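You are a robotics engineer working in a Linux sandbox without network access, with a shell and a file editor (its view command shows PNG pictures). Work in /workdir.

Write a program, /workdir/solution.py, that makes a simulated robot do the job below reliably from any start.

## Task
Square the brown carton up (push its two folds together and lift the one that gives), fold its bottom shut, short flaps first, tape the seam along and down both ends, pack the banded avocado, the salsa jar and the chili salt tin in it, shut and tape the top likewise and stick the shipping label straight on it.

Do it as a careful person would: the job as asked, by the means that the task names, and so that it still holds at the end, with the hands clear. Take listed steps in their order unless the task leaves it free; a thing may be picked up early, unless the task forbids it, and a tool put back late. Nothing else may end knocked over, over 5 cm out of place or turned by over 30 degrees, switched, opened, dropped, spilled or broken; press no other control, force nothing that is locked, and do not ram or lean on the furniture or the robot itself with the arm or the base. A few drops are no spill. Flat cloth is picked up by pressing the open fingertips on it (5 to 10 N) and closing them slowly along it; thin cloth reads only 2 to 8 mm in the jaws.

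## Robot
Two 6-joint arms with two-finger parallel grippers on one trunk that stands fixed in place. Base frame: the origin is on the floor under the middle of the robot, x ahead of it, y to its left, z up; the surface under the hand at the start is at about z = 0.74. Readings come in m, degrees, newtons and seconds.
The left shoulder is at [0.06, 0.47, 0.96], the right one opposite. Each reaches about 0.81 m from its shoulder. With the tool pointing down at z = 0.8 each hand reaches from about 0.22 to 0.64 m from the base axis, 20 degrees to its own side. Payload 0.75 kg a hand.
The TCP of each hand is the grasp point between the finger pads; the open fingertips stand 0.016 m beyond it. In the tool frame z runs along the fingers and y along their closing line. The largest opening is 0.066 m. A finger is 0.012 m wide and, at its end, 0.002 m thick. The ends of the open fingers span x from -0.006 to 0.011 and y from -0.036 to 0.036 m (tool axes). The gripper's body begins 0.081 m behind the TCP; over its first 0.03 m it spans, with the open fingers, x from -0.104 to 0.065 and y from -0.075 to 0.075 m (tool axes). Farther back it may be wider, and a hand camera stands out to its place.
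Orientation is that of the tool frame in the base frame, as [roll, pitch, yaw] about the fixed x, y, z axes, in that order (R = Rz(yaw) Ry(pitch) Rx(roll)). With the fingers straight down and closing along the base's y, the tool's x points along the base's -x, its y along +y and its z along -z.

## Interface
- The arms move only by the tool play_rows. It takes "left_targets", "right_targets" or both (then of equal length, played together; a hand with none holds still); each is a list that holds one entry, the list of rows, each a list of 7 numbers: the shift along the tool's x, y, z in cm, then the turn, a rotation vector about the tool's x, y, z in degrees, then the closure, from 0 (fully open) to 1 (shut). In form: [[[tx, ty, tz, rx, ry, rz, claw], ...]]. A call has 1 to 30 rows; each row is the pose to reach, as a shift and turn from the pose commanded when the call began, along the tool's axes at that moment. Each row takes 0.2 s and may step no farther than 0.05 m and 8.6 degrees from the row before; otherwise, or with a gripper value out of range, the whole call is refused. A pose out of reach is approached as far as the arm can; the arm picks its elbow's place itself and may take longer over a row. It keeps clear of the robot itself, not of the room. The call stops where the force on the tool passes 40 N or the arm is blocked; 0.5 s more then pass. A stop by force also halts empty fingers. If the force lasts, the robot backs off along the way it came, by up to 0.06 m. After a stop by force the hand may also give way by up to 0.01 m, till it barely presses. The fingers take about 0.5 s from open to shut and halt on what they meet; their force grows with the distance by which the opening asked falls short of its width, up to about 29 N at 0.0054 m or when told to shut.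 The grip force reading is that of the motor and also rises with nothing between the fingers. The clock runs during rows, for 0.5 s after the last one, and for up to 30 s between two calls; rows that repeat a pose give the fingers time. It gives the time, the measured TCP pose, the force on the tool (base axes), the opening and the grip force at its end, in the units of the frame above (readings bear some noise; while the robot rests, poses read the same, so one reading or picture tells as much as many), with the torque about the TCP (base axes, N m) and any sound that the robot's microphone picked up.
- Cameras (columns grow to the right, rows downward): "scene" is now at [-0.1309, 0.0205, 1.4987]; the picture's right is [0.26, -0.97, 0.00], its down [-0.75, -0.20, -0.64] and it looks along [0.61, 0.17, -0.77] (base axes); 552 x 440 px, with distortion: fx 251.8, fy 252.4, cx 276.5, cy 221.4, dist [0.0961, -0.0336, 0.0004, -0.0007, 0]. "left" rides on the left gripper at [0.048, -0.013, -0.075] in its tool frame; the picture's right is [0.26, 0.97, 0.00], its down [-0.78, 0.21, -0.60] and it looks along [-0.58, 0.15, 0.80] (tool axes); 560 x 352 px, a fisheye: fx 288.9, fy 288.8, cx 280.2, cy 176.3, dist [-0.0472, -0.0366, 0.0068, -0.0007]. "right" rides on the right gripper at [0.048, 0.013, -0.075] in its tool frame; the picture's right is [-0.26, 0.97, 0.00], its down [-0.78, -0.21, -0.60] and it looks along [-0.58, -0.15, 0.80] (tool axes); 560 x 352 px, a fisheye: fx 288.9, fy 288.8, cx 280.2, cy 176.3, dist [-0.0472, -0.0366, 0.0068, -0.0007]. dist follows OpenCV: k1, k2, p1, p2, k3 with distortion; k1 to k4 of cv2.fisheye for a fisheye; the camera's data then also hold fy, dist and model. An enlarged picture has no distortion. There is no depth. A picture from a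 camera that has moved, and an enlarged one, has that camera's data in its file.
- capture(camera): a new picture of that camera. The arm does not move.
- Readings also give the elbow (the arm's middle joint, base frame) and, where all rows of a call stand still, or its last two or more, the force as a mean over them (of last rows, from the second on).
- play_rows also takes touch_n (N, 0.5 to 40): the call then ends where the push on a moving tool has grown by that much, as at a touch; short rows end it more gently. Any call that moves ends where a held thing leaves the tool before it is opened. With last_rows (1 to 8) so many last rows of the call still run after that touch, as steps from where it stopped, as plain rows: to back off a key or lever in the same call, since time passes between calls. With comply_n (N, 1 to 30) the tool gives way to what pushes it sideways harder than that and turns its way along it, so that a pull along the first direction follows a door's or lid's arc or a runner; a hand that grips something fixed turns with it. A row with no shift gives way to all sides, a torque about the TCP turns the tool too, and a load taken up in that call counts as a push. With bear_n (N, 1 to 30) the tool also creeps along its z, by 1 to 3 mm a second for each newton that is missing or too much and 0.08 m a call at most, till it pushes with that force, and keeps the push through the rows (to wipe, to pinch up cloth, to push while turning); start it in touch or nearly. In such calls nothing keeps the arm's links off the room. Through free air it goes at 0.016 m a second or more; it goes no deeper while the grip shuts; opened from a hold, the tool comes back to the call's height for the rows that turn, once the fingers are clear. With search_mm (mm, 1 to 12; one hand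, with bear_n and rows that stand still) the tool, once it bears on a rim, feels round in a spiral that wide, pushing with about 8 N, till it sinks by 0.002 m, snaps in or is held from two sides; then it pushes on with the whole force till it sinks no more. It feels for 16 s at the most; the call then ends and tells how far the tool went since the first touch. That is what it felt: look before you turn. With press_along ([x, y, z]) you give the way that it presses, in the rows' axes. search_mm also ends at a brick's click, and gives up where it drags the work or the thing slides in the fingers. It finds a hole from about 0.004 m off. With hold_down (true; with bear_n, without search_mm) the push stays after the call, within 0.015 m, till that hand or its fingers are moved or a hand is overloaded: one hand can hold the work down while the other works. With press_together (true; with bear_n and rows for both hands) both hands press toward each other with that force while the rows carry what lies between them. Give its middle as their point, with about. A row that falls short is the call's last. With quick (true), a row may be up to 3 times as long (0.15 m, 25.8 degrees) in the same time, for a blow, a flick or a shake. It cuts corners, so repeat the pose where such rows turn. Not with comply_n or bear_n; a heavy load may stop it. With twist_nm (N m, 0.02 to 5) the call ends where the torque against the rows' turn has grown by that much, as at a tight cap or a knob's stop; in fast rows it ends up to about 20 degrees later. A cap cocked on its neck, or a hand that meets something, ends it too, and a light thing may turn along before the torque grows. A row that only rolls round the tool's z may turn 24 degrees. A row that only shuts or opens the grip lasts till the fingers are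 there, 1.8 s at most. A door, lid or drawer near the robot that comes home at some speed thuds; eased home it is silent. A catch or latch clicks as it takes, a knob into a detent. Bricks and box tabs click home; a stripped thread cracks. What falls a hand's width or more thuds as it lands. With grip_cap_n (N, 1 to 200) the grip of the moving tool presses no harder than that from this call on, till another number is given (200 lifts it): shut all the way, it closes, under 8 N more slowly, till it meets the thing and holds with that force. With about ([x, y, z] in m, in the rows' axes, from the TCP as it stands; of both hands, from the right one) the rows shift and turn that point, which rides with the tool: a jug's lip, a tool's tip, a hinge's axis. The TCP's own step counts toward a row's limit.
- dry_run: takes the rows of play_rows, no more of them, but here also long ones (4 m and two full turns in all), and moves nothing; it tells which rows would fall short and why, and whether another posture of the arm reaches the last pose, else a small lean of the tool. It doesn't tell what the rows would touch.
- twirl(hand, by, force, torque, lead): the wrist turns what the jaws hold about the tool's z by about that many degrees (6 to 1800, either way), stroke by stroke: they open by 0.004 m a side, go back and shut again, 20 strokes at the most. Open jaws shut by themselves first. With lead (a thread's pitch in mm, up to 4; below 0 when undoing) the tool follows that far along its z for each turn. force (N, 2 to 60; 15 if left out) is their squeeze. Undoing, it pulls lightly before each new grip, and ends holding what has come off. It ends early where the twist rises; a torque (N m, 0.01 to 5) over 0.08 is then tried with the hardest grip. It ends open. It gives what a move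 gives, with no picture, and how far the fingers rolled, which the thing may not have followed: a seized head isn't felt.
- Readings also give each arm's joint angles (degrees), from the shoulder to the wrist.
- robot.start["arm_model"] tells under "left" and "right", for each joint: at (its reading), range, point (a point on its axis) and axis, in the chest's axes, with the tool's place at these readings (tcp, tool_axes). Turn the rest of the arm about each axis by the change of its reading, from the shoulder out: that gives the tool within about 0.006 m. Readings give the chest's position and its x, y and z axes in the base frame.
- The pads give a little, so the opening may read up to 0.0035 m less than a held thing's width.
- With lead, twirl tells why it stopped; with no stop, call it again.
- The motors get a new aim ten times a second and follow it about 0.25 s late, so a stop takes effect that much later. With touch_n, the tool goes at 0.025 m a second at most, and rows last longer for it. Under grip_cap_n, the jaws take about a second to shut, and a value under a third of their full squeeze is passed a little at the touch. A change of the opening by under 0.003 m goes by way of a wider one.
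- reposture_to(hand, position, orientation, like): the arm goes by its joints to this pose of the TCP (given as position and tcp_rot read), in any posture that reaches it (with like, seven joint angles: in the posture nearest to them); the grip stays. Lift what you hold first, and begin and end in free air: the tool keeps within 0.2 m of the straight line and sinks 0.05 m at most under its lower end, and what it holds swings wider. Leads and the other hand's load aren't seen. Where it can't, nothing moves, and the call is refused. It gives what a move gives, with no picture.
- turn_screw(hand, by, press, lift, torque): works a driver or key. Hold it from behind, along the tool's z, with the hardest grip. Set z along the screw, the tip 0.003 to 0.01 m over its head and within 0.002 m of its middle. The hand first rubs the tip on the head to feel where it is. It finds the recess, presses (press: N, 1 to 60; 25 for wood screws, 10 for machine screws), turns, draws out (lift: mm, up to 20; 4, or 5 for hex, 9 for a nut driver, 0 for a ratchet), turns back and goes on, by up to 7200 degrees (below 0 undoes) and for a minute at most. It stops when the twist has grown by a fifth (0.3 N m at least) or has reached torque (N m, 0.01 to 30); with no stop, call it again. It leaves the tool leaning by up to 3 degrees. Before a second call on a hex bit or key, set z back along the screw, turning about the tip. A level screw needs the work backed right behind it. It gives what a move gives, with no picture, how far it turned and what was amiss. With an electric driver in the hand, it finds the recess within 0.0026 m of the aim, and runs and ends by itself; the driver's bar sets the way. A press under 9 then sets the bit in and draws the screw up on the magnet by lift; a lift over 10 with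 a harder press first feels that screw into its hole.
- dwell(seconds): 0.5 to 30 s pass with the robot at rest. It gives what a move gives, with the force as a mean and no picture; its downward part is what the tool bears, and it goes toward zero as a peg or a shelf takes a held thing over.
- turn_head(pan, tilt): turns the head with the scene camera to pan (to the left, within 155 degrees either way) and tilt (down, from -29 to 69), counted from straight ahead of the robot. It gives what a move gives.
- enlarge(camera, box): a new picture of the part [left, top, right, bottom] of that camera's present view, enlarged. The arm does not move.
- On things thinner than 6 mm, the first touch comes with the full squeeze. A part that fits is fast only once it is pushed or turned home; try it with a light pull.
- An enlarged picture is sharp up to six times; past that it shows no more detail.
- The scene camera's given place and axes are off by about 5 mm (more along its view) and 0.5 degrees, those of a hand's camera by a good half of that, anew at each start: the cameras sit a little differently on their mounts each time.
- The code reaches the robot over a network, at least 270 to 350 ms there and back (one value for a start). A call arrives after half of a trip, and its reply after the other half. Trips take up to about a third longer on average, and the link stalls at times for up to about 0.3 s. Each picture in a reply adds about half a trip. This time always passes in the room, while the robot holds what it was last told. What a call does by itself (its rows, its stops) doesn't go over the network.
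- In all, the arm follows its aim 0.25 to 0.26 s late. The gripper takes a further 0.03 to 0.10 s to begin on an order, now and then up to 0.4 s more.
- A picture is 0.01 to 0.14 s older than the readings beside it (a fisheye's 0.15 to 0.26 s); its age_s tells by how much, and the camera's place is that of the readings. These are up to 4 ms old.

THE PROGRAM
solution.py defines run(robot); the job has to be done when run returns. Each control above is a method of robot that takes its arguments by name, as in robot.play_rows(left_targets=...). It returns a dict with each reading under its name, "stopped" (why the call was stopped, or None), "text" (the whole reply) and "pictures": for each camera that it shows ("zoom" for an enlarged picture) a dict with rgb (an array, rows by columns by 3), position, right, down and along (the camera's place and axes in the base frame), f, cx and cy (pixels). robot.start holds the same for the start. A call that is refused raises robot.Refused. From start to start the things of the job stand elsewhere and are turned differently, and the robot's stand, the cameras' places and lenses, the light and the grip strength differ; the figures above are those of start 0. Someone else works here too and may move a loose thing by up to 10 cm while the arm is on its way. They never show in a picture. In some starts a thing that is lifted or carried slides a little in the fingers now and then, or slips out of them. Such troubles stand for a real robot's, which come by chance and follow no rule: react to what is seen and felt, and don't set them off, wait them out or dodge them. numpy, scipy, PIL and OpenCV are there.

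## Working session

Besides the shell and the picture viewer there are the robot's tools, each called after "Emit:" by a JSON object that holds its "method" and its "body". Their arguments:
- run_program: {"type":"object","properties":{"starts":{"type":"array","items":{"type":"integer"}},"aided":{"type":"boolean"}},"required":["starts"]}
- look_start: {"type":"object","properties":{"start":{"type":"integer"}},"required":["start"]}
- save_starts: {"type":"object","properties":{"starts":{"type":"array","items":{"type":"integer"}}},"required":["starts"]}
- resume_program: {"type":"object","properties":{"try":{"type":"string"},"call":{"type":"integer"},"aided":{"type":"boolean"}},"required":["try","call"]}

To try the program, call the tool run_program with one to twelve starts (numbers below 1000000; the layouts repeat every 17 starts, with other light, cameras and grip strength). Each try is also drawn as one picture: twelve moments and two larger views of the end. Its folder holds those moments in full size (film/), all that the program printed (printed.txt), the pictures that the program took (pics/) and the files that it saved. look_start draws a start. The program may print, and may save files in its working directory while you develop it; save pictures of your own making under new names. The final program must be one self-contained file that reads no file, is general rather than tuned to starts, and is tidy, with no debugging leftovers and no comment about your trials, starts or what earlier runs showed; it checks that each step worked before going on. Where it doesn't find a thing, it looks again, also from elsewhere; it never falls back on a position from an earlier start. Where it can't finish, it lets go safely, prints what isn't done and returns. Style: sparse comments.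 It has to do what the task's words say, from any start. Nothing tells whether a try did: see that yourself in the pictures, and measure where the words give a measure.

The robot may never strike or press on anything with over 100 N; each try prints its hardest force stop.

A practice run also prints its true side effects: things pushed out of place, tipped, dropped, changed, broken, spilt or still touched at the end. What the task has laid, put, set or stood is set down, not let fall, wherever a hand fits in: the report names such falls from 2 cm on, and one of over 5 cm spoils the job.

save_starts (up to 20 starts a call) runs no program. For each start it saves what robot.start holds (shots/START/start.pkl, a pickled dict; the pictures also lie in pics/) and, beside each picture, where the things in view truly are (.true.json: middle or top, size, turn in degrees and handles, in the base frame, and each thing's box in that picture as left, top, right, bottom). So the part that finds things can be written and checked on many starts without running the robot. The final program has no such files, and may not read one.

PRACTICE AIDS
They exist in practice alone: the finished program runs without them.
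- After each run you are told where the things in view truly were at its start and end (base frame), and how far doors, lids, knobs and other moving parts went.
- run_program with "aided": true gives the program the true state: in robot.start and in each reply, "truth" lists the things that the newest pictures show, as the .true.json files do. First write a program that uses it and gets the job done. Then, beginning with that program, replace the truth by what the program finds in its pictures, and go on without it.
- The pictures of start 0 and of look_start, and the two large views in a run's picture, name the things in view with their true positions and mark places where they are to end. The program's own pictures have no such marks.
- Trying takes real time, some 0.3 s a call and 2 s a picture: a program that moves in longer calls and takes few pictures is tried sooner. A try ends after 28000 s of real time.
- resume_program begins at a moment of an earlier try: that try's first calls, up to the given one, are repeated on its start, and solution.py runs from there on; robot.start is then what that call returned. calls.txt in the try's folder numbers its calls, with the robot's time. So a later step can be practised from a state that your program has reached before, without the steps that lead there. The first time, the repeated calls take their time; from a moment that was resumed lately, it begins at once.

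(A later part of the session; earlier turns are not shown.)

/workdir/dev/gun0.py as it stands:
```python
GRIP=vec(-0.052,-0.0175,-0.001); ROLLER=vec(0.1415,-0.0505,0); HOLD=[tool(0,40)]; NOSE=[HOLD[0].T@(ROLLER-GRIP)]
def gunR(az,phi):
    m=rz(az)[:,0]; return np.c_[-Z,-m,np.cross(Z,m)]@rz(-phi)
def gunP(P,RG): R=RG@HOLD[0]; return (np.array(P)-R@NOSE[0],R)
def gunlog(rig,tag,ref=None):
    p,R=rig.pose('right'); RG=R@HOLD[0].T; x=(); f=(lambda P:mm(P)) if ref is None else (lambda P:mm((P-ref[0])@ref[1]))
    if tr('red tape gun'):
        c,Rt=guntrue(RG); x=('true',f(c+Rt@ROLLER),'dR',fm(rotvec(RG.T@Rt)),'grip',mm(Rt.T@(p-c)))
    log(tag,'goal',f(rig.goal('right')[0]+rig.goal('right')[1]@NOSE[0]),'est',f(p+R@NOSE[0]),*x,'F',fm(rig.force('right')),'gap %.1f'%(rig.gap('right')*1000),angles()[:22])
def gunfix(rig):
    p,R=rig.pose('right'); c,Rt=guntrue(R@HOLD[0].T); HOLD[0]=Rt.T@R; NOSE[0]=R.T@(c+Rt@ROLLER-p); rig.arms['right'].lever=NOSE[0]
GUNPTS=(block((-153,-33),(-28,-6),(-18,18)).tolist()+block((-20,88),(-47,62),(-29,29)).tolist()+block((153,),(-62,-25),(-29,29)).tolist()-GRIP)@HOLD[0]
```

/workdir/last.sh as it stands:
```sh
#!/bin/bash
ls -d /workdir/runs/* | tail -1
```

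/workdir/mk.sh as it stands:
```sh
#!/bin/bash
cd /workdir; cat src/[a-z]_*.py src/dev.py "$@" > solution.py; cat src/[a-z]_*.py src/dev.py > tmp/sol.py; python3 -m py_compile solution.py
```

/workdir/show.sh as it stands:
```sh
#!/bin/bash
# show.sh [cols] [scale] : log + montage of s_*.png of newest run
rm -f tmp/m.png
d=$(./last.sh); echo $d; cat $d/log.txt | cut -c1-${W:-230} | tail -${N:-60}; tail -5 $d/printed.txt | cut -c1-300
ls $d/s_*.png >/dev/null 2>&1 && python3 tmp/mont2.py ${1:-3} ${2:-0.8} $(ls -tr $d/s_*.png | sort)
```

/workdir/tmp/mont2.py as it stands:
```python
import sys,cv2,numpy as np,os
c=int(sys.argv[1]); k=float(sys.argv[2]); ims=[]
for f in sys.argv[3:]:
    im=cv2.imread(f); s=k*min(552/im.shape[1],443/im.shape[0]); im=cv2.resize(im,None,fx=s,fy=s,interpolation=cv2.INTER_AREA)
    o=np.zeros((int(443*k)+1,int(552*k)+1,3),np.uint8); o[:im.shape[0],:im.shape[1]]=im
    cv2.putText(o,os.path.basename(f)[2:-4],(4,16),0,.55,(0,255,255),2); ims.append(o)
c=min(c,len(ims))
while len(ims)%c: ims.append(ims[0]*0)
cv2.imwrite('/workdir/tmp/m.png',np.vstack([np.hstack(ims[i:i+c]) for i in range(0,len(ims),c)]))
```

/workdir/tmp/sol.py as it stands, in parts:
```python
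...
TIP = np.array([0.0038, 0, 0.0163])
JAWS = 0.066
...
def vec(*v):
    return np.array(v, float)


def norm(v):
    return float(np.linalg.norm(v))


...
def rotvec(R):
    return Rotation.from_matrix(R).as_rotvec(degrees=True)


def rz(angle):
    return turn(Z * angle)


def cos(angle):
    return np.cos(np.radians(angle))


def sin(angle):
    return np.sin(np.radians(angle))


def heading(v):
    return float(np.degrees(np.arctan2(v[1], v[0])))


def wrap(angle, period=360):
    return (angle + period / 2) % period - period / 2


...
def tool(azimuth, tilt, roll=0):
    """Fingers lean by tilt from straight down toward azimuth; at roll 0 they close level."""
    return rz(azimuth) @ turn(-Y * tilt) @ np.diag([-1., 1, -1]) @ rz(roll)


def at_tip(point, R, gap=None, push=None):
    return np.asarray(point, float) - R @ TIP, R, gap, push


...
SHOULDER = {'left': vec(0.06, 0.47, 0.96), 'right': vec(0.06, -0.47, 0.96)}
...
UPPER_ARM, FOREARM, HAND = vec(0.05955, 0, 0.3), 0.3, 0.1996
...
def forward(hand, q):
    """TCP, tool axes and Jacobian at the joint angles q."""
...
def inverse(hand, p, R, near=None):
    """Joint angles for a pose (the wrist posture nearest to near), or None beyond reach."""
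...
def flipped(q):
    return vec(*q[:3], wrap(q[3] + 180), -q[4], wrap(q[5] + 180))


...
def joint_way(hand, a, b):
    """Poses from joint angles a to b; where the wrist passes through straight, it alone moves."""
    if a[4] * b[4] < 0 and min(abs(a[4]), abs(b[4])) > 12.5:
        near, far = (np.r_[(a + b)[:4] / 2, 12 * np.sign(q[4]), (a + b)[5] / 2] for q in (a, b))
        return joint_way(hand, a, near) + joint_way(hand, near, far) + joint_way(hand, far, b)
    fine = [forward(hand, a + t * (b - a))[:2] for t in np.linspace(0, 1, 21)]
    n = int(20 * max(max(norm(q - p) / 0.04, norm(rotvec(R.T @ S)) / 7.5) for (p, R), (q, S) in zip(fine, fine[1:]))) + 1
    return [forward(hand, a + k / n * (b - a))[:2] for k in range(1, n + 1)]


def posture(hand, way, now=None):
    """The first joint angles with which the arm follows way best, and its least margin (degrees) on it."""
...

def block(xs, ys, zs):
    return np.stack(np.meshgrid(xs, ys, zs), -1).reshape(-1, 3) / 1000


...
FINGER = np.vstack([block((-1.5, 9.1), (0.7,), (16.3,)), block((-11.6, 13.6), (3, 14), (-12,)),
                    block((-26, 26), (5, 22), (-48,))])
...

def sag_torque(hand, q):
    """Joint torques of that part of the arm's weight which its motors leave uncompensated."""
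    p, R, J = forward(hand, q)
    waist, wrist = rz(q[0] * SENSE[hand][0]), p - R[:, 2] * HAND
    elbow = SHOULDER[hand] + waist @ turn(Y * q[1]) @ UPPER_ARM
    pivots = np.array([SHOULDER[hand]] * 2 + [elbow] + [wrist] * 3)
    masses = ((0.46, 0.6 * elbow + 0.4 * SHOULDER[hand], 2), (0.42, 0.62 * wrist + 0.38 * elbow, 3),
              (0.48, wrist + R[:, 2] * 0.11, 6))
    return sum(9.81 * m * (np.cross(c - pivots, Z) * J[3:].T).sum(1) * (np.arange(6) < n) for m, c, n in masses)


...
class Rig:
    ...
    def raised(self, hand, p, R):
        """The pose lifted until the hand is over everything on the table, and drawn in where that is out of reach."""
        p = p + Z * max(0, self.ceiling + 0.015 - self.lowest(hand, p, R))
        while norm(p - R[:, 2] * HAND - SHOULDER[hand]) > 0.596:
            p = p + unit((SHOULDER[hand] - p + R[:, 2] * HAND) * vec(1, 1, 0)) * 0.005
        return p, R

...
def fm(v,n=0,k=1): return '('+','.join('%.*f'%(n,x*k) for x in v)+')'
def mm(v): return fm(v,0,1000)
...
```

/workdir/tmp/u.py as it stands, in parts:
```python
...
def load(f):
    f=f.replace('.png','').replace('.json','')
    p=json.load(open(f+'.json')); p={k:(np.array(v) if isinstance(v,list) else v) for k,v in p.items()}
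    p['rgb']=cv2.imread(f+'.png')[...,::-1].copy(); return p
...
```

Emit:
{"method": "resume_program", "body": {"try": "046_start0", "call": 230, "aided": true}}

```text
start 0: the program ran to its end; ended at 453 s after 30 calls; force stops 0; side effects: gk carton back bottom is still touched; gk carton front bottom is still touched; gk gun is still touched; picture: runs/049_start0/film.png
truly, at the start (base frame, m): brown carton middle [0.363, -0.065, 0.742], turned -89.0 degrees; banded avocado middle [0.316, 0.183, 0.772], turned -86.0 degrees; brown carton inside top [0.318, -0.066, 0.813], turned -89.0 degrees; salsa jar middle [0.383, 0.24, 0.778], turned -86.0 degrees; chili salt tin middle [0.388, 0.15, 0.761], turned -86.0 degrees; shipping label middle [0.534, 0.18, 0.815], turned -113.0 degrees; brown carton left wall middle [0.362, -0.035, 0.748], turned to 2.0 degrees (shut 90.0, open 0.0); brown carton left bottom flap middle [0.279, -0.037, 0.748], turned to 0.0 degrees (shut 90.0, open 0.0); brown carton front bottom flap middle [0.276, -0.067, 0.742], turned to 0.0 degrees (shut 90.0, open 0.0); brown carton left top flap middle [0.444, -0.033, 0.748], turned to 0.0 degrees (shut 90.0, open 0.0); brown carton front top flap middle [0.449, -0.063, 0.742], turned to 0.0 degrees (shut 90.0, open 0.0); brown carton back wall middle [0.366, -0.205, 0.751], turned to 178.0 degrees (shut 90.0, open 0.0); brown carton back bottom flap middle [0.279, -0.207, 0.751], turned to 0.0 degrees (shut 90.0, open 0.0); brown carton back top flap middle [0.452, -0.203, 0.751], turned to 0.0 degrees (shut 90.0, open 0.0); goods tray middle [0.352, 0.193, 0.746], turned -86.0 degrees; label feeder middle [0.558, 0.17, 0.777], turned -113.0 degrees
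truly, at the end (base frame, m): brown carton middle [0.275, -0.122, 0.861], turned -109.0 degrees; banded avocado middle [0.316, 0.183, 0.772], turned -86.0 degrees; brown carton inside top [0.343, -0.144, 0.906], turned -109.0 degrees; brown carton left bottom flap middle [0.363, -0.083, 0.908], turned to 90.0 degrees (shut 90.0, open 0.0); brown carton left wall middle [0.375, -0.049, 0.861], turned to 88.7 degrees (shut 90.0, open 0.0); brown carton front bottom flap middle [0.309, -0.133, 0.912], turned to 90.3 degrees (shut 90.0, open 0.0); brown carton back bottom flap middle [0.377, -0.159, 0.912], turned to 90.3 degrees (shut 90.0, open 0.0); red tape gun middle [0.301, -0.268, 1.055], turned 72.0 degrees; brown carton back wall middle [0.41, -0.17, 0.861], turned to 91.3 degrees (shut 90.0, open 0.0); brown carton right bottom flap middle [0.323, -0.209, 0.908], turned to 90.0 degrees (shut 90.0, open 0.0); brown carton left top flap middle [0.375, -0.049, 0.779], turned to 0.0 degrees (shut 90.0, open 0.0); brown carton right wall middle [0.311, -0.243, 0.861], turned to 88.7 degrees (shut 90.0, open 0.0); brown carton front top flap middle [0.275, -0.122, 0.775], turned to -0.9 degrees (shut 90.0, open 0.0); brown carton right top flap middle [0.31, -0.242, 0.779], turned to 0.0 degrees (shut 90.0, open 0.0); goods tray middle [0.352, 0.193, 0.746], turned -86.0 degrees; carton leaflet middle [0.775, -0.037, 0.873], turned -96.0 degrees
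truly, parts that move: brown carton left wall turns from 90 (shut) to 0 (open) degrees: 2 at the start, 2 to 88.7 on the way, 88.7 at the end; brown carton left bottom flap turns from 90 (shut) to 0 (open) degrees: 0 at the start, 0 to 90 on the way, 90 at the end; brown carton front bottom flap turns from 90 (shut) to 0 (open) degrees: 0 at the start, 0 to 90.3 on the way, 90.3 at the end; brown carton left top flap turns from 90 (shut) to 0 (open) degrees: 0 at the start, 0 to 0 on the way, 0 at the end; brown carton front top flap turns from 90 (shut) to 0 (open) degrees: 0 at the start, -0.9 to 0 on the way, -0.9 at the end; brown carton back wall turns from 90 (shut) to 0 (open) degrees: 178 at the start, 91.3 to 178 on the way, 91.3 at the end; brown carton back bottom flap turns from 90 (shut) to 0 (open) degrees: 0 at the start, 0 to 90.3 on the way, 90.3 at the end; brown carton back top flap turns from 90 (shut) to 0 (open) degrees: 0 at the start, 0 to 0 on the way, 0 at the end
```

```bash
cd /workdir; ./show.sh 3 0.8
```

```text
/workdir/runs/049_start0
[ 0.3104 -0.2437  0.9155] 71.65415807182107
0 goal (10,-0,42) est (10,-0,43) true (11,13,37) dR (-2,-2,1) grip (-58,-17,-6) F (3,1,-10) gap 21.8 C(275,-122,861) y-109 
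a goal (10,-0,22) est (9,-0,23) true (7,11,23) dR (-6,-2,0) grip (-58,-16,-7) F (1,0,-10) gap 21.8 C(275,-122,861) y-109 
MARK over call 243 t 430.8
   #244 heard: rip
b goal (10,-0,12) est (8,-0,9) true (12,-3,11) dR (3,0,-1) grip (-58,-18,-6) F (-1,1,8) gap 22.0 C(275,-122,861) y-109 
   #247 heard: rip
c goal (60,-0,12) est (57,-1,8) true (62,-3,11) dR (3,0,-2) grip (-57,-17,-7) F (-4,-6,1) gap 22.0 C(275,-122,861) y-109 
d goal (80,-0,27) est (82,-1,28) true (84,1,28) dR (-0,-0,-0) grip (-57,-16,-7) F (-3,-8,-9) gap 21.8 C(275,-122,861) y-109 
   #253 heard: rip
e goal (90,-0,12) est (87,2,10) true (89,5,10) dR (-0,-1,-0) grip (-57,-16,-7) F (-1,-2,9) gap 21.8 C(275,-122,861) y-109 
f goal (90,-0,42) est (90,2,44) true (90,3,43) dR (1,-1,-0) grip (-58,-18,-6) F (2,8,0) gap 21.8 C(275,-122,861) y-109 
```

View /workdir/tmp/m.png

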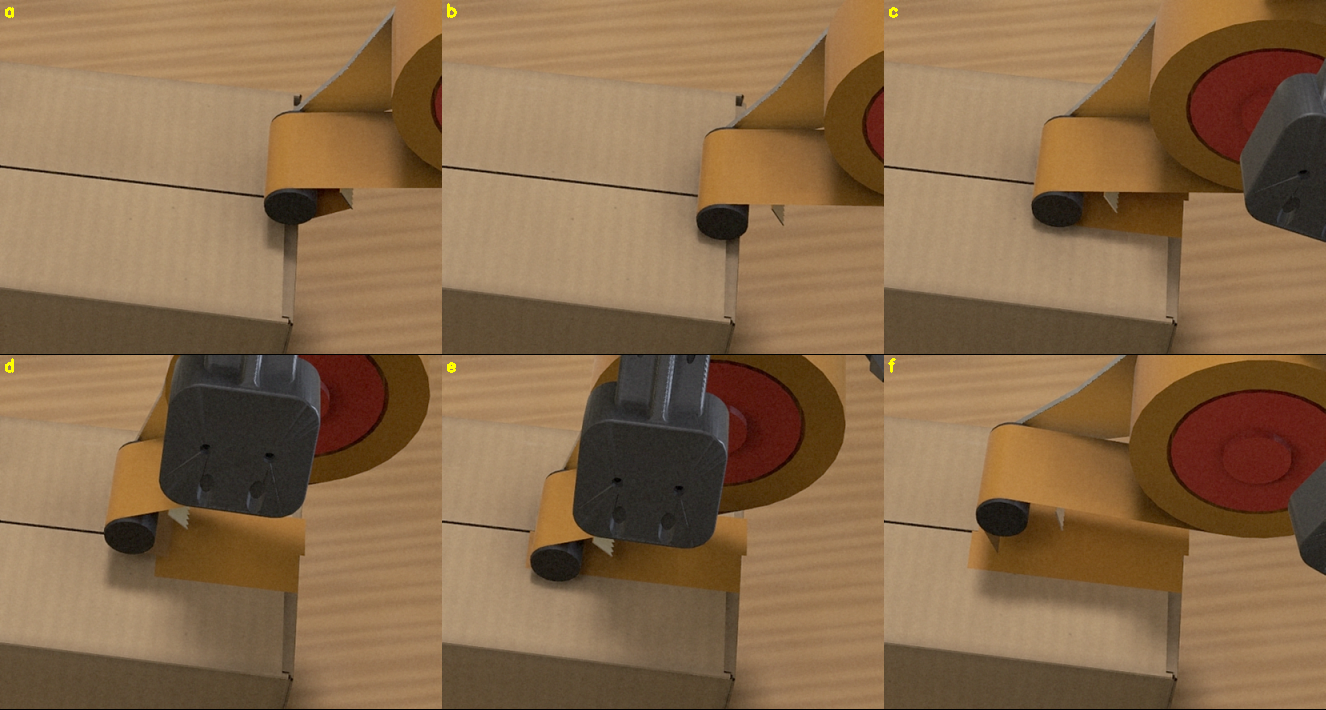

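```bash
cd /workdir
cat > tmp/q1.py <<'EOF'
import os; os.environ['OFFLINE']='1'
exec(open('/workdir/tmp/sol.py').read()); exec(open('/workdir/dev/gun0.py').read())
def reach(h,way): return max(norm(p-R[:,2]*HAND-SHOULDER[h]) for p,R,*_ in way)
for cx,cy in((.38,-.10),(.38,-.15),(.40,-.15),(.40,-.19)):
  print('centre',cx,cy)
  for az in (130,140,150,160,170,180):
    m=rz(az)[:,0]; s=np.cross(Z,m); out=[]
    for top in(.9155,.849):
      c=vec(cx,cy,top)
      for A in(5,):
        way=[gunP(P,gunR(az,a)) for P,a in((c-m*.135-Z*.055,A),(c-m*.115+Z*.015,A),(c+Z*.012,A),(c+m*.1+Z*.012,-45),(c+m*.115-Z*.06,-48),(c+m*.115-Z*.06,-22),(c+m*.14+Z*.03,-22))]
        q,mg=posture('right',way); out.append('R %.3f m%4.0f q5 %s'%(reach('right',way),mg,'%4.0f'%q[4] if q is not None else '   -'))
      l1=[at_tip(c+m*.06,tool(az+180-30,45))]; l2=[at_tip(c-s*.055-m*.02,tool(-65,50))]
      out.append('L %.3f %.3f'%(reach('left',l1),reach('left',l2)))
    print('  ',az,*out,sep=' | ')
EOF
python3 tmp/q1.py
```

```text
centre 0.38 -0.1
   | 130 | R 0.551 m-281 q5  -32 | L 0.468 0.515 | R 0.531 m -95 q5  -23 | L 0.457 0.506
   | 140 | R 0.501 m-280 q5  -41 | L 0.463 0.505 | R 0.474 m -94 q5  -33 | L 0.452 0.497
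   | 150 | R 0.513 m-279 q5  -50 | L 0.467 0.495 | R 0.478 m -90 q5   43 | L 0.455 0.486
   | 160 | R 0.547 m-276 q5  -60 | L 0.479 0.485 | R 0.515 m -82 q5   52 | L 0.468 0.476
   | 170 | R 0.581 m -96 q5   71 | L 0.498 0.476 | R 0.551 m -65 q5  -63 | L 0.488 0.467
   | 180 | R 0.614 m-180 q5    - | L 0.524 0.467 | R 0.585 m -29 q5   75 | L 0.514 0.458
centre 0.38 -0.15
   | 130 | R 0.505 m-279 q5  -36 | L 0.509 0.555 | R 0.482 m -90 q5   28 | L 0.499 0.547
   | 140 | R 0.468 m-278 q5  -45 | L 0.506 0.545 | R 0.430 m -89 q5   38 | L 0.496 0.537
   | 150 | R 0.500 m-277 q5  -54 | L 0.511 0.535 | R 0.465 m -84 q5   47 | L 0.501 0.527
   | 160 | R 0.533 m-274 q5  -63 | L 0.524 0.525 | R 0.501 m -75 q5   56 | L 0.515 0.517
   | 170 | R 0.566 m -90 q5   73 | L 0.545 0.516 | R 0.535 m -59 q5   65 | L 0.535 0.507
   | 180 | R 0.598 m -87 q5   84 | L 0.571 0.507 | R 0.569 m -76 q5   75 | L 0.562 0.499
centre 0.4 -0.15
   | 130 | R 0.506 m-280 q5  -37 | L 0.520 0.566 | R 0.482 m -92 q5   29 | L 0.509 0.558
   | 140 | R 0.483 m-279 q5  -46 | L 0.515 0.556 | R 0.447 m -91 q5  -39 | L 0.505 0.548
   | 150 | R 0.516 m-278 q5  -55 | L 0.519 0.546 | R 0.482 m -88 q5   48 | L 0.509 0.538
   | 160 | R 0.550 m-275 q5   65 | L 0.531 0.536 | R 0.518 m -80 q5   58 | L 0.521 0.528
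   | 170 | R 0.583 m -87 q5   75 | L 0.551 0.527 | R 0.553 m -68 q5   68 | L 0.541 0.519
   | 180 | R 0.614 m-180 q5    - | L 0.576 0.518 | R 0.586 m -36 q5   79 | L 0.567 0.510
centre 0.4 -0.19
   | 130 | R 0.471 m-278 q5  -42 | L 0.553 0.598 | R 0.443 m -90 q5   34 | L 0.543 0.591
   | 140 | R 0.477 m-279 q5   50 | L 0.550 0.589 | R 0.440 m -86 q5   43 | L 0.540 0.581
   | 150 | R 0.510 m-276 q5   59 | L 0.555 0.578 | R 0.476 m -79 q5   52 | L 0.545 0.571
   | 160 | R 0.543 m -91 q5   68 | L 0.568 0.569 | R 0.511 m -68 q5   61 | L 0.559 0.561
   | 170 | R 0.575 m-262 q5  -77 | L 0.588 0.559 | R 0.544 m -49 q5   70 | L 0.579 0.552
   | 180 | R 0.605 m-252 q5  -89 | L 0.614 0.551 | R 0.576 m -15 q5  -80 | L 0.606 0.543
```

```bash
cd /workdir; cat > tmp/q1.py <<'EOF'
import os; os.environ['OFFLINE']='1'
exec(open('/workdir/tmp/sol.py').read()); exec(open('/workdir/dev/gun0.py').read())
for az,top in ((160,.9155),(160,.849),(130,.9155),(175,.9155)):
    m=rz(az)[:,0]; c=vec(.38,-.15,top); A=5; print(az,top)
    for P,a in((c-m*.135-Z*.055,A),(c-m*.115+Z*.015,A),(c+Z*.012,A),(c+Z*.012,-20),(c+m*.1+Z*.012,-20),(c+m*.1+Z*.012,-45),(c+m*.115-Z*.06,-48),(c+m*.115-Z*.06,-22)):
        p,R=gunP(P,gunR(az,a)); q=inverse('right',p,R); print('  ',a,p.round(2),(p-R[:,2]*HAND).round(2),fm(q),fm(flipped(q)[3:]))
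EOF
python3 tmp/q1.py
```

```text
160 0.9155
   5 [ 0.55 -0.21  1.05] [ 0.51 -0.36  1.18] (14,22,75,49,63,111) (-131,-63,-69)
   5 [ 0.54 -0.21  1.12] [ 0.49 -0.35  1.25] (15,18,68,45,70,121) (-135,-70,-59)
   5 [ 0.43 -0.17  1.12] [ 0.39 -0.31  1.25] (26,0,92,43,57,124) (-137,-57,-56)
   -20 [ 0.35 -0.14  1.12] [ 0.25 -0.27  1.24] (47,-14,109,11,33,141) (-169,-33,-39)
   -20 [ 0.25 -0.1   1.12] [ 0.16 -0.23  1.24] (67,-19,113,-19,35,178) (161,-35,-2)
   -45 [ 0.18 -0.08  1.09] [ 0.04 -0.19  1.18] (94,-12,119,-69,51,-142) (111,-51,38)
   -48 [ 0.16 -0.07  1.01] [ 0.02 -0.18  1.1 ] (99,-3,127,-82,53,-121) (98,-53,59)
   -22 [ 0.23 -0.1   1.05] [ 0.14 -0.22  1.17] (73,-16,125,-42,25,-156) (138,-25,24)
160 0.849
   5 [ 0.55 -0.21  0.98] [ 0.51 -0.36  1.11] (14,25,83,54,56,100) (-126,-56,-80)
   5 [ 0.54 -0.21  1.05] [ 0.49 -0.35  1.18] (15,19,80,49,61,111) (-131,-61,-69)
   5 [ 0.43 -0.17  1.05] [ 0.39 -0.31  1.18] (26,2,103,50,49,113) (-130,-49,-67)
   -20 [ 0.35 -0.14  1.05] [ 0.25 -0.27  1.17] (47,-12,120,17,21,134) (-163,-21,-46)
   -20 [ 0.25 -0.1   1.05] [ 0.16 -0.23  1.17] (67,-16,124,-28,23,-171) (152,-23,9)
   -45 [ 0.18 -0.08  1.02] [ 0.04 -0.19  1.11] (94,-7,127,-80,47,-125) (100,-47,55)
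   -48 [ 0.16 -0.07  0.94] [ 0.02 -0.18  1.03] (99,6,131,-93,52,-103) (87,-52,77)
   -22 [ 0.23 -0.1   0.98] [ 0.14 -0.22  1.1 ] (73,-10,133,-74,17,-122) (106,-17,58)
130 0.9155
   5 [ 0.5  -0.29  1.05] [ 0.39 -0.4   1.18] (12,-2,108,43,36,128) (-137,-36,-52)
   5 [ 0.49 -0.28  1.12] [ 0.38 -0.38  1.25] (15,-6,99,31,45,144) (-149,-45,-36)
   5 [ 0.41 -0.19  1.12] [ 0.3  -0.29  1.25] (36,-11,105,11,37,173) (-169,-37,-7)
   -20 [ 0.36 -0.12  1.12] [ 0.21 -0.19  1.24] (62,-7,102,-41,47,-150) (139,-47,30)
   -20 [ 0.29 -0.05  1.12] [ 0.15 -0.11  1.24] (76,2,91,-48,59,-138) (132,-59,42)
   -45 [0.24 0.01 1.09] [ 0.07 -0.01  1.18] (89,20,78,-64,77,-140) (116,-77,40)
   -48 [0.23 0.03 1.01] [0.05 0.01 1.1 ] (91,28,81,-68,76,-130) (112,-76,50)
   -22 [ 0.28 -0.03  1.05] [ 0.13 -0.09  1.17] (79,7,99,-56,54,-124) (124,-54,56)
175 0.9155
   5 [ 0.56 -0.17  1.05] [ 0.56 -0.32  1.18] (17,36,52,48,78,110) (-132,-78,-70)
   5 [ 0.54 -0.16  1.12] [ 0.54 -0.32  1.25] (18,33,43,47,85,119) (-133,-85,-61)
   5 [ 0.43 -0.15  1.12] [ 0.43 -0.31  1.25] (24,8,82,48,71,113) (-132,-71,-67)
   -20 [ 0.35 -0.15  1.12] [ 0.29 -0.29  1.24] (38,-13,108,37,43,105) (-143,-43,-75)
   -20 [ 0.25 -0.14  1.12] [ 0.19 -0.29  1.24] (55,-25,118,19,37,131) (-161,-37,-49)
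   -45 [ 0.17 -0.13  1.09] [ 0.06 -0.27  1.18] (89,-30,133,-62,35,-158) (118,-35,22)
   -48 [ 0.14 -0.13  1.01] [ 0.04 -0.27  1.1 ] (97,-21,144,-90,39,-123) (90,-39,57)
   -22 [ 0.22 -0.14  1.05] [ 0.16 -0.28  1.17] (61,-25,133,15,20,134) (-165,-20,-46)
```

```bash
cd /workdir
cat > tmp/q2.py <<'EOF'
import os; os.environ['OFFLINE']='1'
exec(open('/workdir/tmp/sol.py').read())
L=np.linspace
B=np.vstack([block((-18,18),L(-76,76,5),(-70,-100)),block((45,65),(3,23),(-65,-85)),block((-55,),(-21,21),(-81,)),block((-80,-110),(-21,21),(-92,-115,-138)),block((-35,35),(-35,35),(-110,-130,-150,-170))])
f=FINGER+Y*.033; B=np.vstack([B,f,f*vec(1,-1,1)])-TIP
for name,z in(('tin',.768),('jar',.797)):
  print(name)
  for n in(40,20,0):
    row=[]
    for u in(0,25,50,65):
      best=(-99,)
      for az in range(0,180,5):
        for tilt in range(-50,55,5):
          for roll in (0,180):
            P=vec(u/1000,n/1000,z)+B@tool(az,tilt,roll).T
            d=np.minimum(.1-abs(P[:,0]),.07-abs(P[:,1])); d=np.maximum(d,P[:,2]-.916); d=np.minimum(d,P[:,2]-.745).min()*1000
            if d>best[0]: best=(d,az,tilt,roll)
      row.append('u%d: %3.0f az%d t%d r%d'%(u,*best))
    print('  n',n,*row,sep=' | ')
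EOF
python3 tmp/q2.py; python3 - <<'EOF'
import json,glob
for s in range(17):
    T={}
    for f in glob.glob(f'/workdir/shots/{s}/pics/*.true.json'):
        for t in json.load(open(f))['things']: T[t['name']]=t
    print(s,*['%s %s %s'%(n.split()[-1][:4],[round(x*100) for x in T[n]['centre'][:2]],round(T[n]['yaw'])) for n in('carton leaflet','red tape gun','goods tray','label feeder') if n in T])
EOF
```

```text
tin
  n | 40 | u0:  -2 az90 t25 r0 | u25:  -2 az90 t25 r0 | u50:  -2 az50 t30 r0 | u65:  -7 az45 t30 r0
  n | 20 | u0:  -7 az145 t20 r0 | u25:  -7 az35 t20 r0 | u50:  -7 az35 t20 r0 | u65:  -7 az30 t25 r0
  n | 0 | u0:  -6 az0 t20 r0 | u25:  -6 az0 t20 r0 | u50:  -6 az0 t10 r180 | u65:  -6 az0 t15 r180
jar
  n | 40 | u0:  14 az80 t25 r0 | u25:   9 az70 t25 r0 | u50:   2 az55 t30 r0 | u65:  -1 az45 t35 r0
  n | 20 | u0:   8 az65 t20 r0 | u25:   8 az65 t20 r0 | u50:  -1 az45 t20 r0 | u65:  -7 az40 t20 r0
  n | 0 | u0:   2 az60 t-10 r180 | u25:   2 az60 t10 r0 | u50:  -5 az35 t5 r0 | u65:  -6 az0 t20 r0
0 tray [35, 19] -86 feed [56, 17] -113
1 tray [40, 4] -87 feed [61, 1] -106
2 tray [40, 21] -95 feed [58, 14] -108
3 tray [43, 22] -7 feed [64, 23] -94
4 tray [39, 16] -94 feed [58, 4] -82
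5 gun [50, -59] 16 tray [41, 6] -103 feed [61, 7] -103
6 tray [37, 13] -97 feed [56, 15] -115
7 tray [35, 8] 105 feed [58, 2] -75
8 tray [37, 8] -15 feed [59, 8] -93
9 tray [33, 9] -113 feed [53, 3] -90
10 tray [35, 10] -101 feed [56, 1] -71
11 tray [32, 26] -88 feed [55, 16] -79
12 tray [34, 8] 0 feed [57, 9] -118
13 tray [42, 11] -83 feed [61, 11] -114
14 gun [44, -36] 18 tray [38, 31] -95 feed [59, 20] -98
15 tray [34, 10] -99 feed [52, 1] -85
16 tray [47, 15] 179 feed [56, -3] -117
```

```bash
cd /workdir; for r in 031 032 037; do echo == $r; awk '/^def run/,0' runs/${r}_start0/solution.py; done; cut -c1-200 runs/037_start0/log.txt
```

```text
== 031
def run(robot):
    rig,eye,_=resume(robot,'030_start0','cal')
    C=tr('brown carton'); c=vec(*C['centre'][:2],TABLE); yaw=C['yaw']; u=rz(yaw)[:,0]
    RL,RR=tool(yaw,21),tool(yaw+180,35,90); a,b=c-0.1*u,c+0.24*u
    eye.look(c,.35)
    rig.reposture('left',*at_tip(a-.02*u+Z*.12,RL)[:2]); rig.reposture('right',*at_tip(b+.015*u+Z*.12,RR)[:2])
    rig.move(left=at_tip(a-.017*u+Z*.04,RL),right=at_tip(b+.015*u+Z*.05,RR,.011))
    rig.move(left=at_tip(a-.017*u+Z*.014,RL),right=at_tip(b+.015*u+Z*.016,RR),step=.01); brief(rig,'lo')
    log(rig.feel('right',-Z,2,.03),rig.feel('left',-Z,2,.03)); brief(rig,'down')
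    rig.shift('left',u*.012,step=.004); rig.move(left=(rig.pose('left')[0],None,None,-Z*20)); brief(rig,'anchor')
    log(rig.feel('right',-u,4,.08,step=.012,lag=.02)); 
    P=rig.goal('right')[0]; brief(rig,'in')
    rig.move(right=(None,None,None,-Z*2-u*14)); brief(rig,'push')
    shot(eye,'0l',a,.06); shot(eye,'0r',b,.06); eye.look(c,.35)
    p=rig.pose('right')[0]; P=P+u*((p-P)@u)
    for h in (.0,.005,.010,.02):
        rig.move(right=(P+Z*h,None,None,-u*14+Z*1),step=.003); brief(rig,'lift')
    if tr('brown carton left wall')['now']<4 and 0: return
    H=P-u*.14; p,R=rig.goal('left'); L=p+R@HEEL
    for w in (15,30,45,60,72,82):
        r=u*cos(w)+Z*sin(w); d=unit(u*.2+r*.14); F=np.interp(w,(15,45,90),(13,11,7))
        s=u*np.interp(w,(30,72),(0,.06)); R=tool(yaw,max(21,w-38))
        rig.move(right=(H+r*.14+s,None,None,-d*F-r*2),left=(L+s-R@HEEL,R,None,-Z*20 if w<40 else -Z*5+u*7),step=.008); brief(rig,w)
    shot(eye,'a',c+Z*.08,.25); MEM.update(H=H+s,u=u,c=c); pickle.dump(MEM,open('H.pkl','wb')); mark('w82',rig,eye)
    away(rig)
== 032
def run(robot):
    rig,eye,_=resume(robot,'031_start0','w82'); M=pickle.load(open('/workdir/runs/031_start0/H.pkl','rb')); u,c=M['u'],M['c']
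    eye.look(c,.35); brief(rig,'go')
    P=rig.pose('right')[0]; H=P-Z*.14
    rig.move(right=(P,None,None,-Z*14-u*5),rows=3); brief(rig,'press')
    rig.shift('left',-u*.01+Z*.005); brief(rig,'off')
    rig.shift('left',[-u*.03+Z*.12][0]); rig.shift('left',-u*.15+Z*.08); brief(rig,'off')
    for w in (100,110,120,130):
        r=u*cos(w)+Z*sin(w); t=-u*sin(w)+Z*cos(w)
        rig.move(right=(H+r*.14,None,None,-r*np.interp(w,(90,130),(14,8))+t*5),step=.008); brief(rig,w)
    shot(eye,'a',c+Z*.08,.25)
    for w in (120,110,100,90,80):
        r=u*cos(w)+Z*sin(w); t=-u*sin(w)+Z*cos(w)
        rig.move(right=(H+r*.142,None,None,-r*1),step=.008); brief(rig,w)
    rig.shift('right',u*.03+Z*.05); brief(rig,'free')
    rig.call('dwell',seconds=10); shot(eye,'b',c+Z*.08,.25); brief(rig,'10s')
    mark('sq',rig,eye)
    away(rig)
== 037
def run(robot):
    rig,eye,_=resume(robot,'032_start0','sq'); eye.look(vec(.36,-.12,.8),.3)
    C=tr('brown carton'); yaw=C['yaw']; u,v=rz(yaw)[:,0],rz(yaw)[:,1]; R0=rz(yaw)
    c=truebox()[0]; hinge=vec(*tr('brown carton back bottom flap')['pivot']); log(c,hinge)
    c1=vec(.38,-.15,0); best=[]
    for roll in(90,-90):
        way=[]
        for a in(0,15,30,45,60,75,90):
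            M=turn(-u*a); t=np.interp(a,(0,90),(66,-5)); R=tool(yaw+90,t,roll); k=min(1,a/30)
            cc=c*(1-k)+k*c1; cc[2]=TABLE+.121*sin(a)+.0735*cos(a)+k*.02
            way.append(at_tip(cc+M@(hinge-c)-R[:,2]*.025,R)[:2])
        pre=(way[0][0]-v*.06-Z*.004,way[0][1]); best.append((posture('right',[pre]+way)[1],roll,pre,way))
    m,roll,pre,way=max(best,key=lambda b:b[0]); log(m,roll)
    rig.shift('right',Z*.05); rig.enter('right',[(pre[0]+Z*.06,pre[1]),pre]+way)
    rig.move(right=(*pre,JAWS)); rig.move(right=(way[0][0]-Z*.004,)); brief(rig,'in'); shot(eye,'a',c,.25)
    rig.move(right=(*way[0],0),rows=5); rig.move(right=(),rows=2); brief(rig,'shut'); log(rig.gap('right')); tb('')
    for k in(2,4,6):
        rig.move(right=way[k-1:k+1]); brief(rig,k); shot(eye,'b%d'%k,c1+Z*.88,.25); tb('')
    for k in range(2): rig.call('dwell',seconds=5); tb('dwell')
    rig.move(right=(way[-1][0]-Z*.023,tool(yaw+90,0,roll)),step=.004); brief(rig,'down'); tb('')
    rig.move(right=(None,None,.03),rows=4); rig.shift('right',Z*.08); brief(rig,'free')
    shot(eye,'c',c1+Z*.88,.25); tb(''); boxtrue(rig,eye,c1+Z*.88); mark('up',rig,eye)
    away(rig)
[ 0.36   -0.1335  0.813 ] [ 0.309 -0.143  0.884]
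32.094802956355 -90
in l(350,170,956)e(-14,-5,5)F(2,-1,-0) r(285,-145,891)e(-1,-1,0)F(-2,-6,2) C(360,-125,742) y-89 t0 w=83
shut l(350,170,956)e(-14,-5,5)F(1,-0,-1) r(288,-143,898)e(2,0,3)F(2,-0,-5) C(364,-122,743) y-88 t1 kb=-16 w=82
0.0033
     c (366,-130,814) u (0.03,-1.00,0.00) v (1.00,0.02,-0.02) C(364,-122,743) y-88 t1 kb=-16 w=82
2 l(350,170,956)e(-14,-5,5)F(1,-1,-1) r(353,-160,990)e(-1,-1,-0)F(1,2,-7) C(314,-133,825) y-87 t43 kb=-4 w=78
     c (360,-144,876) u (0.04,-1.00,0.00) v (0.73,0.02,-0.69) C(312,-132,825) y-87 t43 kb=-4 w=78
4 l(350,170,956)e(-14,-5,5)F(1,-2,-1) r(408,-156,1004)e(0,2,-1)F(-7,-8,-4) C(306,-130,868) y-88 t67 kb=-4 w=78
     c (371,-142,896) u (0.04,-1.00,-0.00) v (0.39,0.02,-0.92) C(305,-130,868) y-88 t67 kb=-4 w=78
6 l(349,170,956)e(-14,-5,5)F(-0,-1,-0) r(455,-159,957)e(2,-1,-0)F(-12,-9,-5) C(308,-132,871) y-88 t90 kb=-4 w=78
     c (378,-144,870) u (0.02,-1.00,-0.01) v (0.00,0.00,-1.00) C(308,-131,871) y-88 t90 kb=-4 w=78
    dwell c (380,-143,870) u (0.02,-1.00,-0.01) v (0.00,0.02,-1.00) C(308,-131,871) y-88 t90 kb=-4 w=78
    dwell c (380,-143,870) u (0.02,-1.00,-0.01) v (0.00,0.02,-1.00) C(309,-131,871) y-88 t90 kb=-4 w=78
down l(349,171,957)e(-14,-5,5)F(1,-0,-0) r(457,-158,948)e(2,-1,14)F(8,6,13) C(313,-133,863) y-88 t91 w=78 kt=2
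     c (384,-145,862) u (0.02,-1.00,0.00) v (0.00,0.00,-1.00) C(313,-133,863) y-88 t91 w=78 kt=2
free l(349,171,957)e(-14,-5,5)F(0,-1,-0) r(456,-158,1014)e(1,-1,-1)F(-12,-10,-6) C(311,-133,861) y-88 t90 kb=-2 w=78 kt=2
     c (382,-145,861) u (0.02,-1.00,0.00) v (0.00,0.00,-1.00) C(311,-133,861) y-88 t90 kb=-2 w=78 kt=2
  truth ('back bottom flap', [0.454, -0.158, 0.948], [0.452, -0.158, 0.912], [0.03, -1.0, 0.0], -2.0) ('right bottom flap', [0.384, -0.247, 0.944], [0.384, -0.247, 0.908], [-0.98, 0.18, 0.0], 0.0) ('l
MARK up call 116 t 185.9
```

```bash
cd /workdir; python3 - <<'EOF'
s=open('src/a_core.py').read()
a=s.index("def block(xs"); b=s.index("def sag_torque")
s=s[:a]+'''def lattice(*spans):
    """Points (m) that fill a box given by its three spans in mm."""
    ticks = [np.linspace(a, b, int(np.ceil(abs(b - a) / 16)) + 1) for a, b in spans]
    return np.stack(np.meshgrid(*ticks), -1).reshape(-1, 3) / 1000


HAND_BODY = np.vstack([lattice((-18, 18), (-76, 76), (-70, -100)), lattice((45, 65), (-23, 23), (-65, -85)),
                       lattice((-80, -55), (-21, 21), (-86, -86)), lattice((-110, -80), (-21, 21), (-92, -138)),
                       lattice((-35, 35), (-35, 35), (-110, -190))])
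FINGER = np.vstack([lattice(xs, ys, (z, z)) for xs, ys, z in (
    ((-1.5, 9.1), (0.7, 0.7), 16.3), ((-6.5, 11.4), (2, 7.5), 2), ((-11.6, 13.6), (3, 14), -12),
    ((-19, 20), (4, 18), -30), ((-26, 26), (5, 22), -48))])


def hand_points(p, R, gap=None):
    finger = FINGER + Y * (JAWS if gap is None else gap) / 2
    return p + np.vstack([HAND_BODY, finger, finger * vec(1, -1, 1)]) @ R.T


def stretch(hand, p, R):
    return norm(p - R[:, 2] * HAND - SHOULDER[hand])


class Block:
    def __init__(self, centre, axes, size):
        self.centre, self.axes, self.half = centre, axes, np.asarray(size) / 2

    def distance(self, points):
        d = np.abs((points - self.centre) @ self.axes) - self.half
        return np.linalg.norm(np.maximum(d, 0), axis=-1) + np.minimum(d.max(-1), 0)


'''+s[b:]
s=s.replace("while norm(p - R[:, 2] * HAND - SHOULDER[hand]) > 0.596:","while stretch(hand, p, R) > 0.596:")
s=s.replace('''    if a[4] * b[4] < 0 and min(abs(a[4]), abs(b[4])) > 12.5:
        near, far = (np.r_[(a + b)[:4] / 2, 12 * np.sign(q[4]), (a + b)[5] / 2] for q in (a, b))
        return joint_way(hand, a, near) + joint_way(hand, near, far) + joint_way(hand, far, b)
    fine = [forward(hand, a + t * (b - a))[:2] for t in np.linspace(0, 1, 21)]
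    n = int(20 * max(max(norm(q - p) / 0.04, norm(rotvec(R.T @ S)) / 7.5) for (p, R), (q, S) in zip(fine, fine[1:]))) + 1
    return [forward(hand, a + k / n * (b - a))[:2] for k in range(1, n + 1)]
''','''    stops, way = [a, b], []
    if a[4] * b[4] < 0:
        stops[1:1] = [np.r_[(a + b)[:4] / 2, 15 * np.sign(q[4]), (a + b)[5] / 2] for q in (a, b)]
    for a, b in zip(stops, stops[1:]):
        fine = [forward(hand, a + t * (b - a))[:2] for t in np.linspace(0, 1, 21)]
        rows = max(max(norm(q - p) / 0.04, norm(rotvec(R.T @ S)) / 7) for (p, R), (q, S) in zip(fine, fine[1:]))
        way += [forward(hand, a + t * (b - a))[:2] for t in np.linspace(0, 1, int(20 * rows) + 2)[1:]]
    return way
''')
open('src/a_core.py','w').write(s)
s=open('dev/gun0.py').read()
s=s[:s.index('GUNPTS')]
open('dev/gun0.py','w').write(s)
EOF
./mk.sh; cat > tmp/q2.py <<'EOF'
import os; os.environ['OFFLINE']='1'
exec(open('/workdir/tmp/sol.py').read())
print(len(HAND_BODY),len(FINGER))
for c in (vec(.41,-.17,.912),):
  R0=rz(-30); u,n=R0[:,0],R0[:,1]
  obs=[Block(c+n*s*.077-Z*.015,R0,(.2,.014,.17)) for s in(1,-1)]
  for h,s in(('left',-1),('right',1)):
    for a in(-5,45,90,115,133):
      I=-s*u; d=I*sin(a)+Z*cos(a); m=-I*cos(a)+Z*sin(a); H=c+u*s*.1-Z*.004; r=.045
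      tip=H+d*r+m*.006; fl=Block(H+d*.035-m*.003,np.c_[d,n,np.cross(d,n)],(.07,.136,.013)); out=[]
      for da in range(-40,41,10):
        for tilt in range(15,61,5):
          for roll in (0,-30,30,-60,60,90,-90):
            p,R=at_tip(tip,tool(heading(I)+da,tilt,roll))[:2]
            if stretch(h,p,R)>.575: continue
            P=hand_points(p,R,0); far=np.linalg.norm(P-tip,axis=1)>.02
            cl=min([b.distance(P).min() for b in obs]+[fl.distance(P[far]).min()*2,((P-c)@u*s).min()])
            out.append((cl*1000,da,tilt,roll))
      out.sort(reverse=True); print(h,a,*[fm(o) for o in out[:7]])
EOF
python3 tmp/q2.py
```

```text
444 37
left -5 (36,0,60,90) (36,0,60,-90) (35,0,60,0) (34,-10,60,60) (34,10,60,-60) (33,-10,60,-30) (33,10,60,30)
left 45 (44,0,60,60) (44,0,60,-60) (44,0,60,0) (43,0,55,60) (43,0,55,-60) (42,0,55,0) (42,0,60,30)
left 90 (21,0,45,-60) (18,-10,40,-60) (16,0,60,0) (16,-10,50,-30) (15,0,50,60) (15,0,50,-60) (15,-10,50,-90)
left 115 (3,-20,35,-60) (2,-10,40,-90) (2,-10,40,-30) (2,0,45,0) (1,0,50,0) (1,-10,40,90) (0,-40,35,-90)
left 133 (-2,0,60,0) (-4,0,55,0) (-4,0,50,90) (-4,0,50,-90) (-4,-30,35,-30) (-5,0,45,-90) (-5,0,45,90)
right -5 (25,-30,60,30) (23,-30,60,-60) (22,-30,60,60) (21,-30,60,90) (21,-30,55,30) (19,-30,55,-60) (19,-30,60,-30)
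right 45 (37,-10,25,-90) (37,-10,30,30) (36,0,25,90) (36,0,25,-90) (36,-10,30,-90) (36,-10,35,-90) (36,-10,45,30)
right 90 (22,-10,35,-60) (22,-10,30,-60) (22,10,30,60) (21,0,45,-60) (18,-10,40,-60) (17,-10,25,-60) (17,10,25,60)
right 115 (11,-10,25,-60) (11,10,25,60) (9,0,30,60) (9,0,30,-60) (8,10,20,60) (8,-10,20,-60) (8,0,35,90)
right 133 (3,0,15,60) (3,0,15,-60) (3,-10,15,-60) (3,10,15,60) (2,20,15,-30) (2,-20,15,30) (2,10,20,-90)
```

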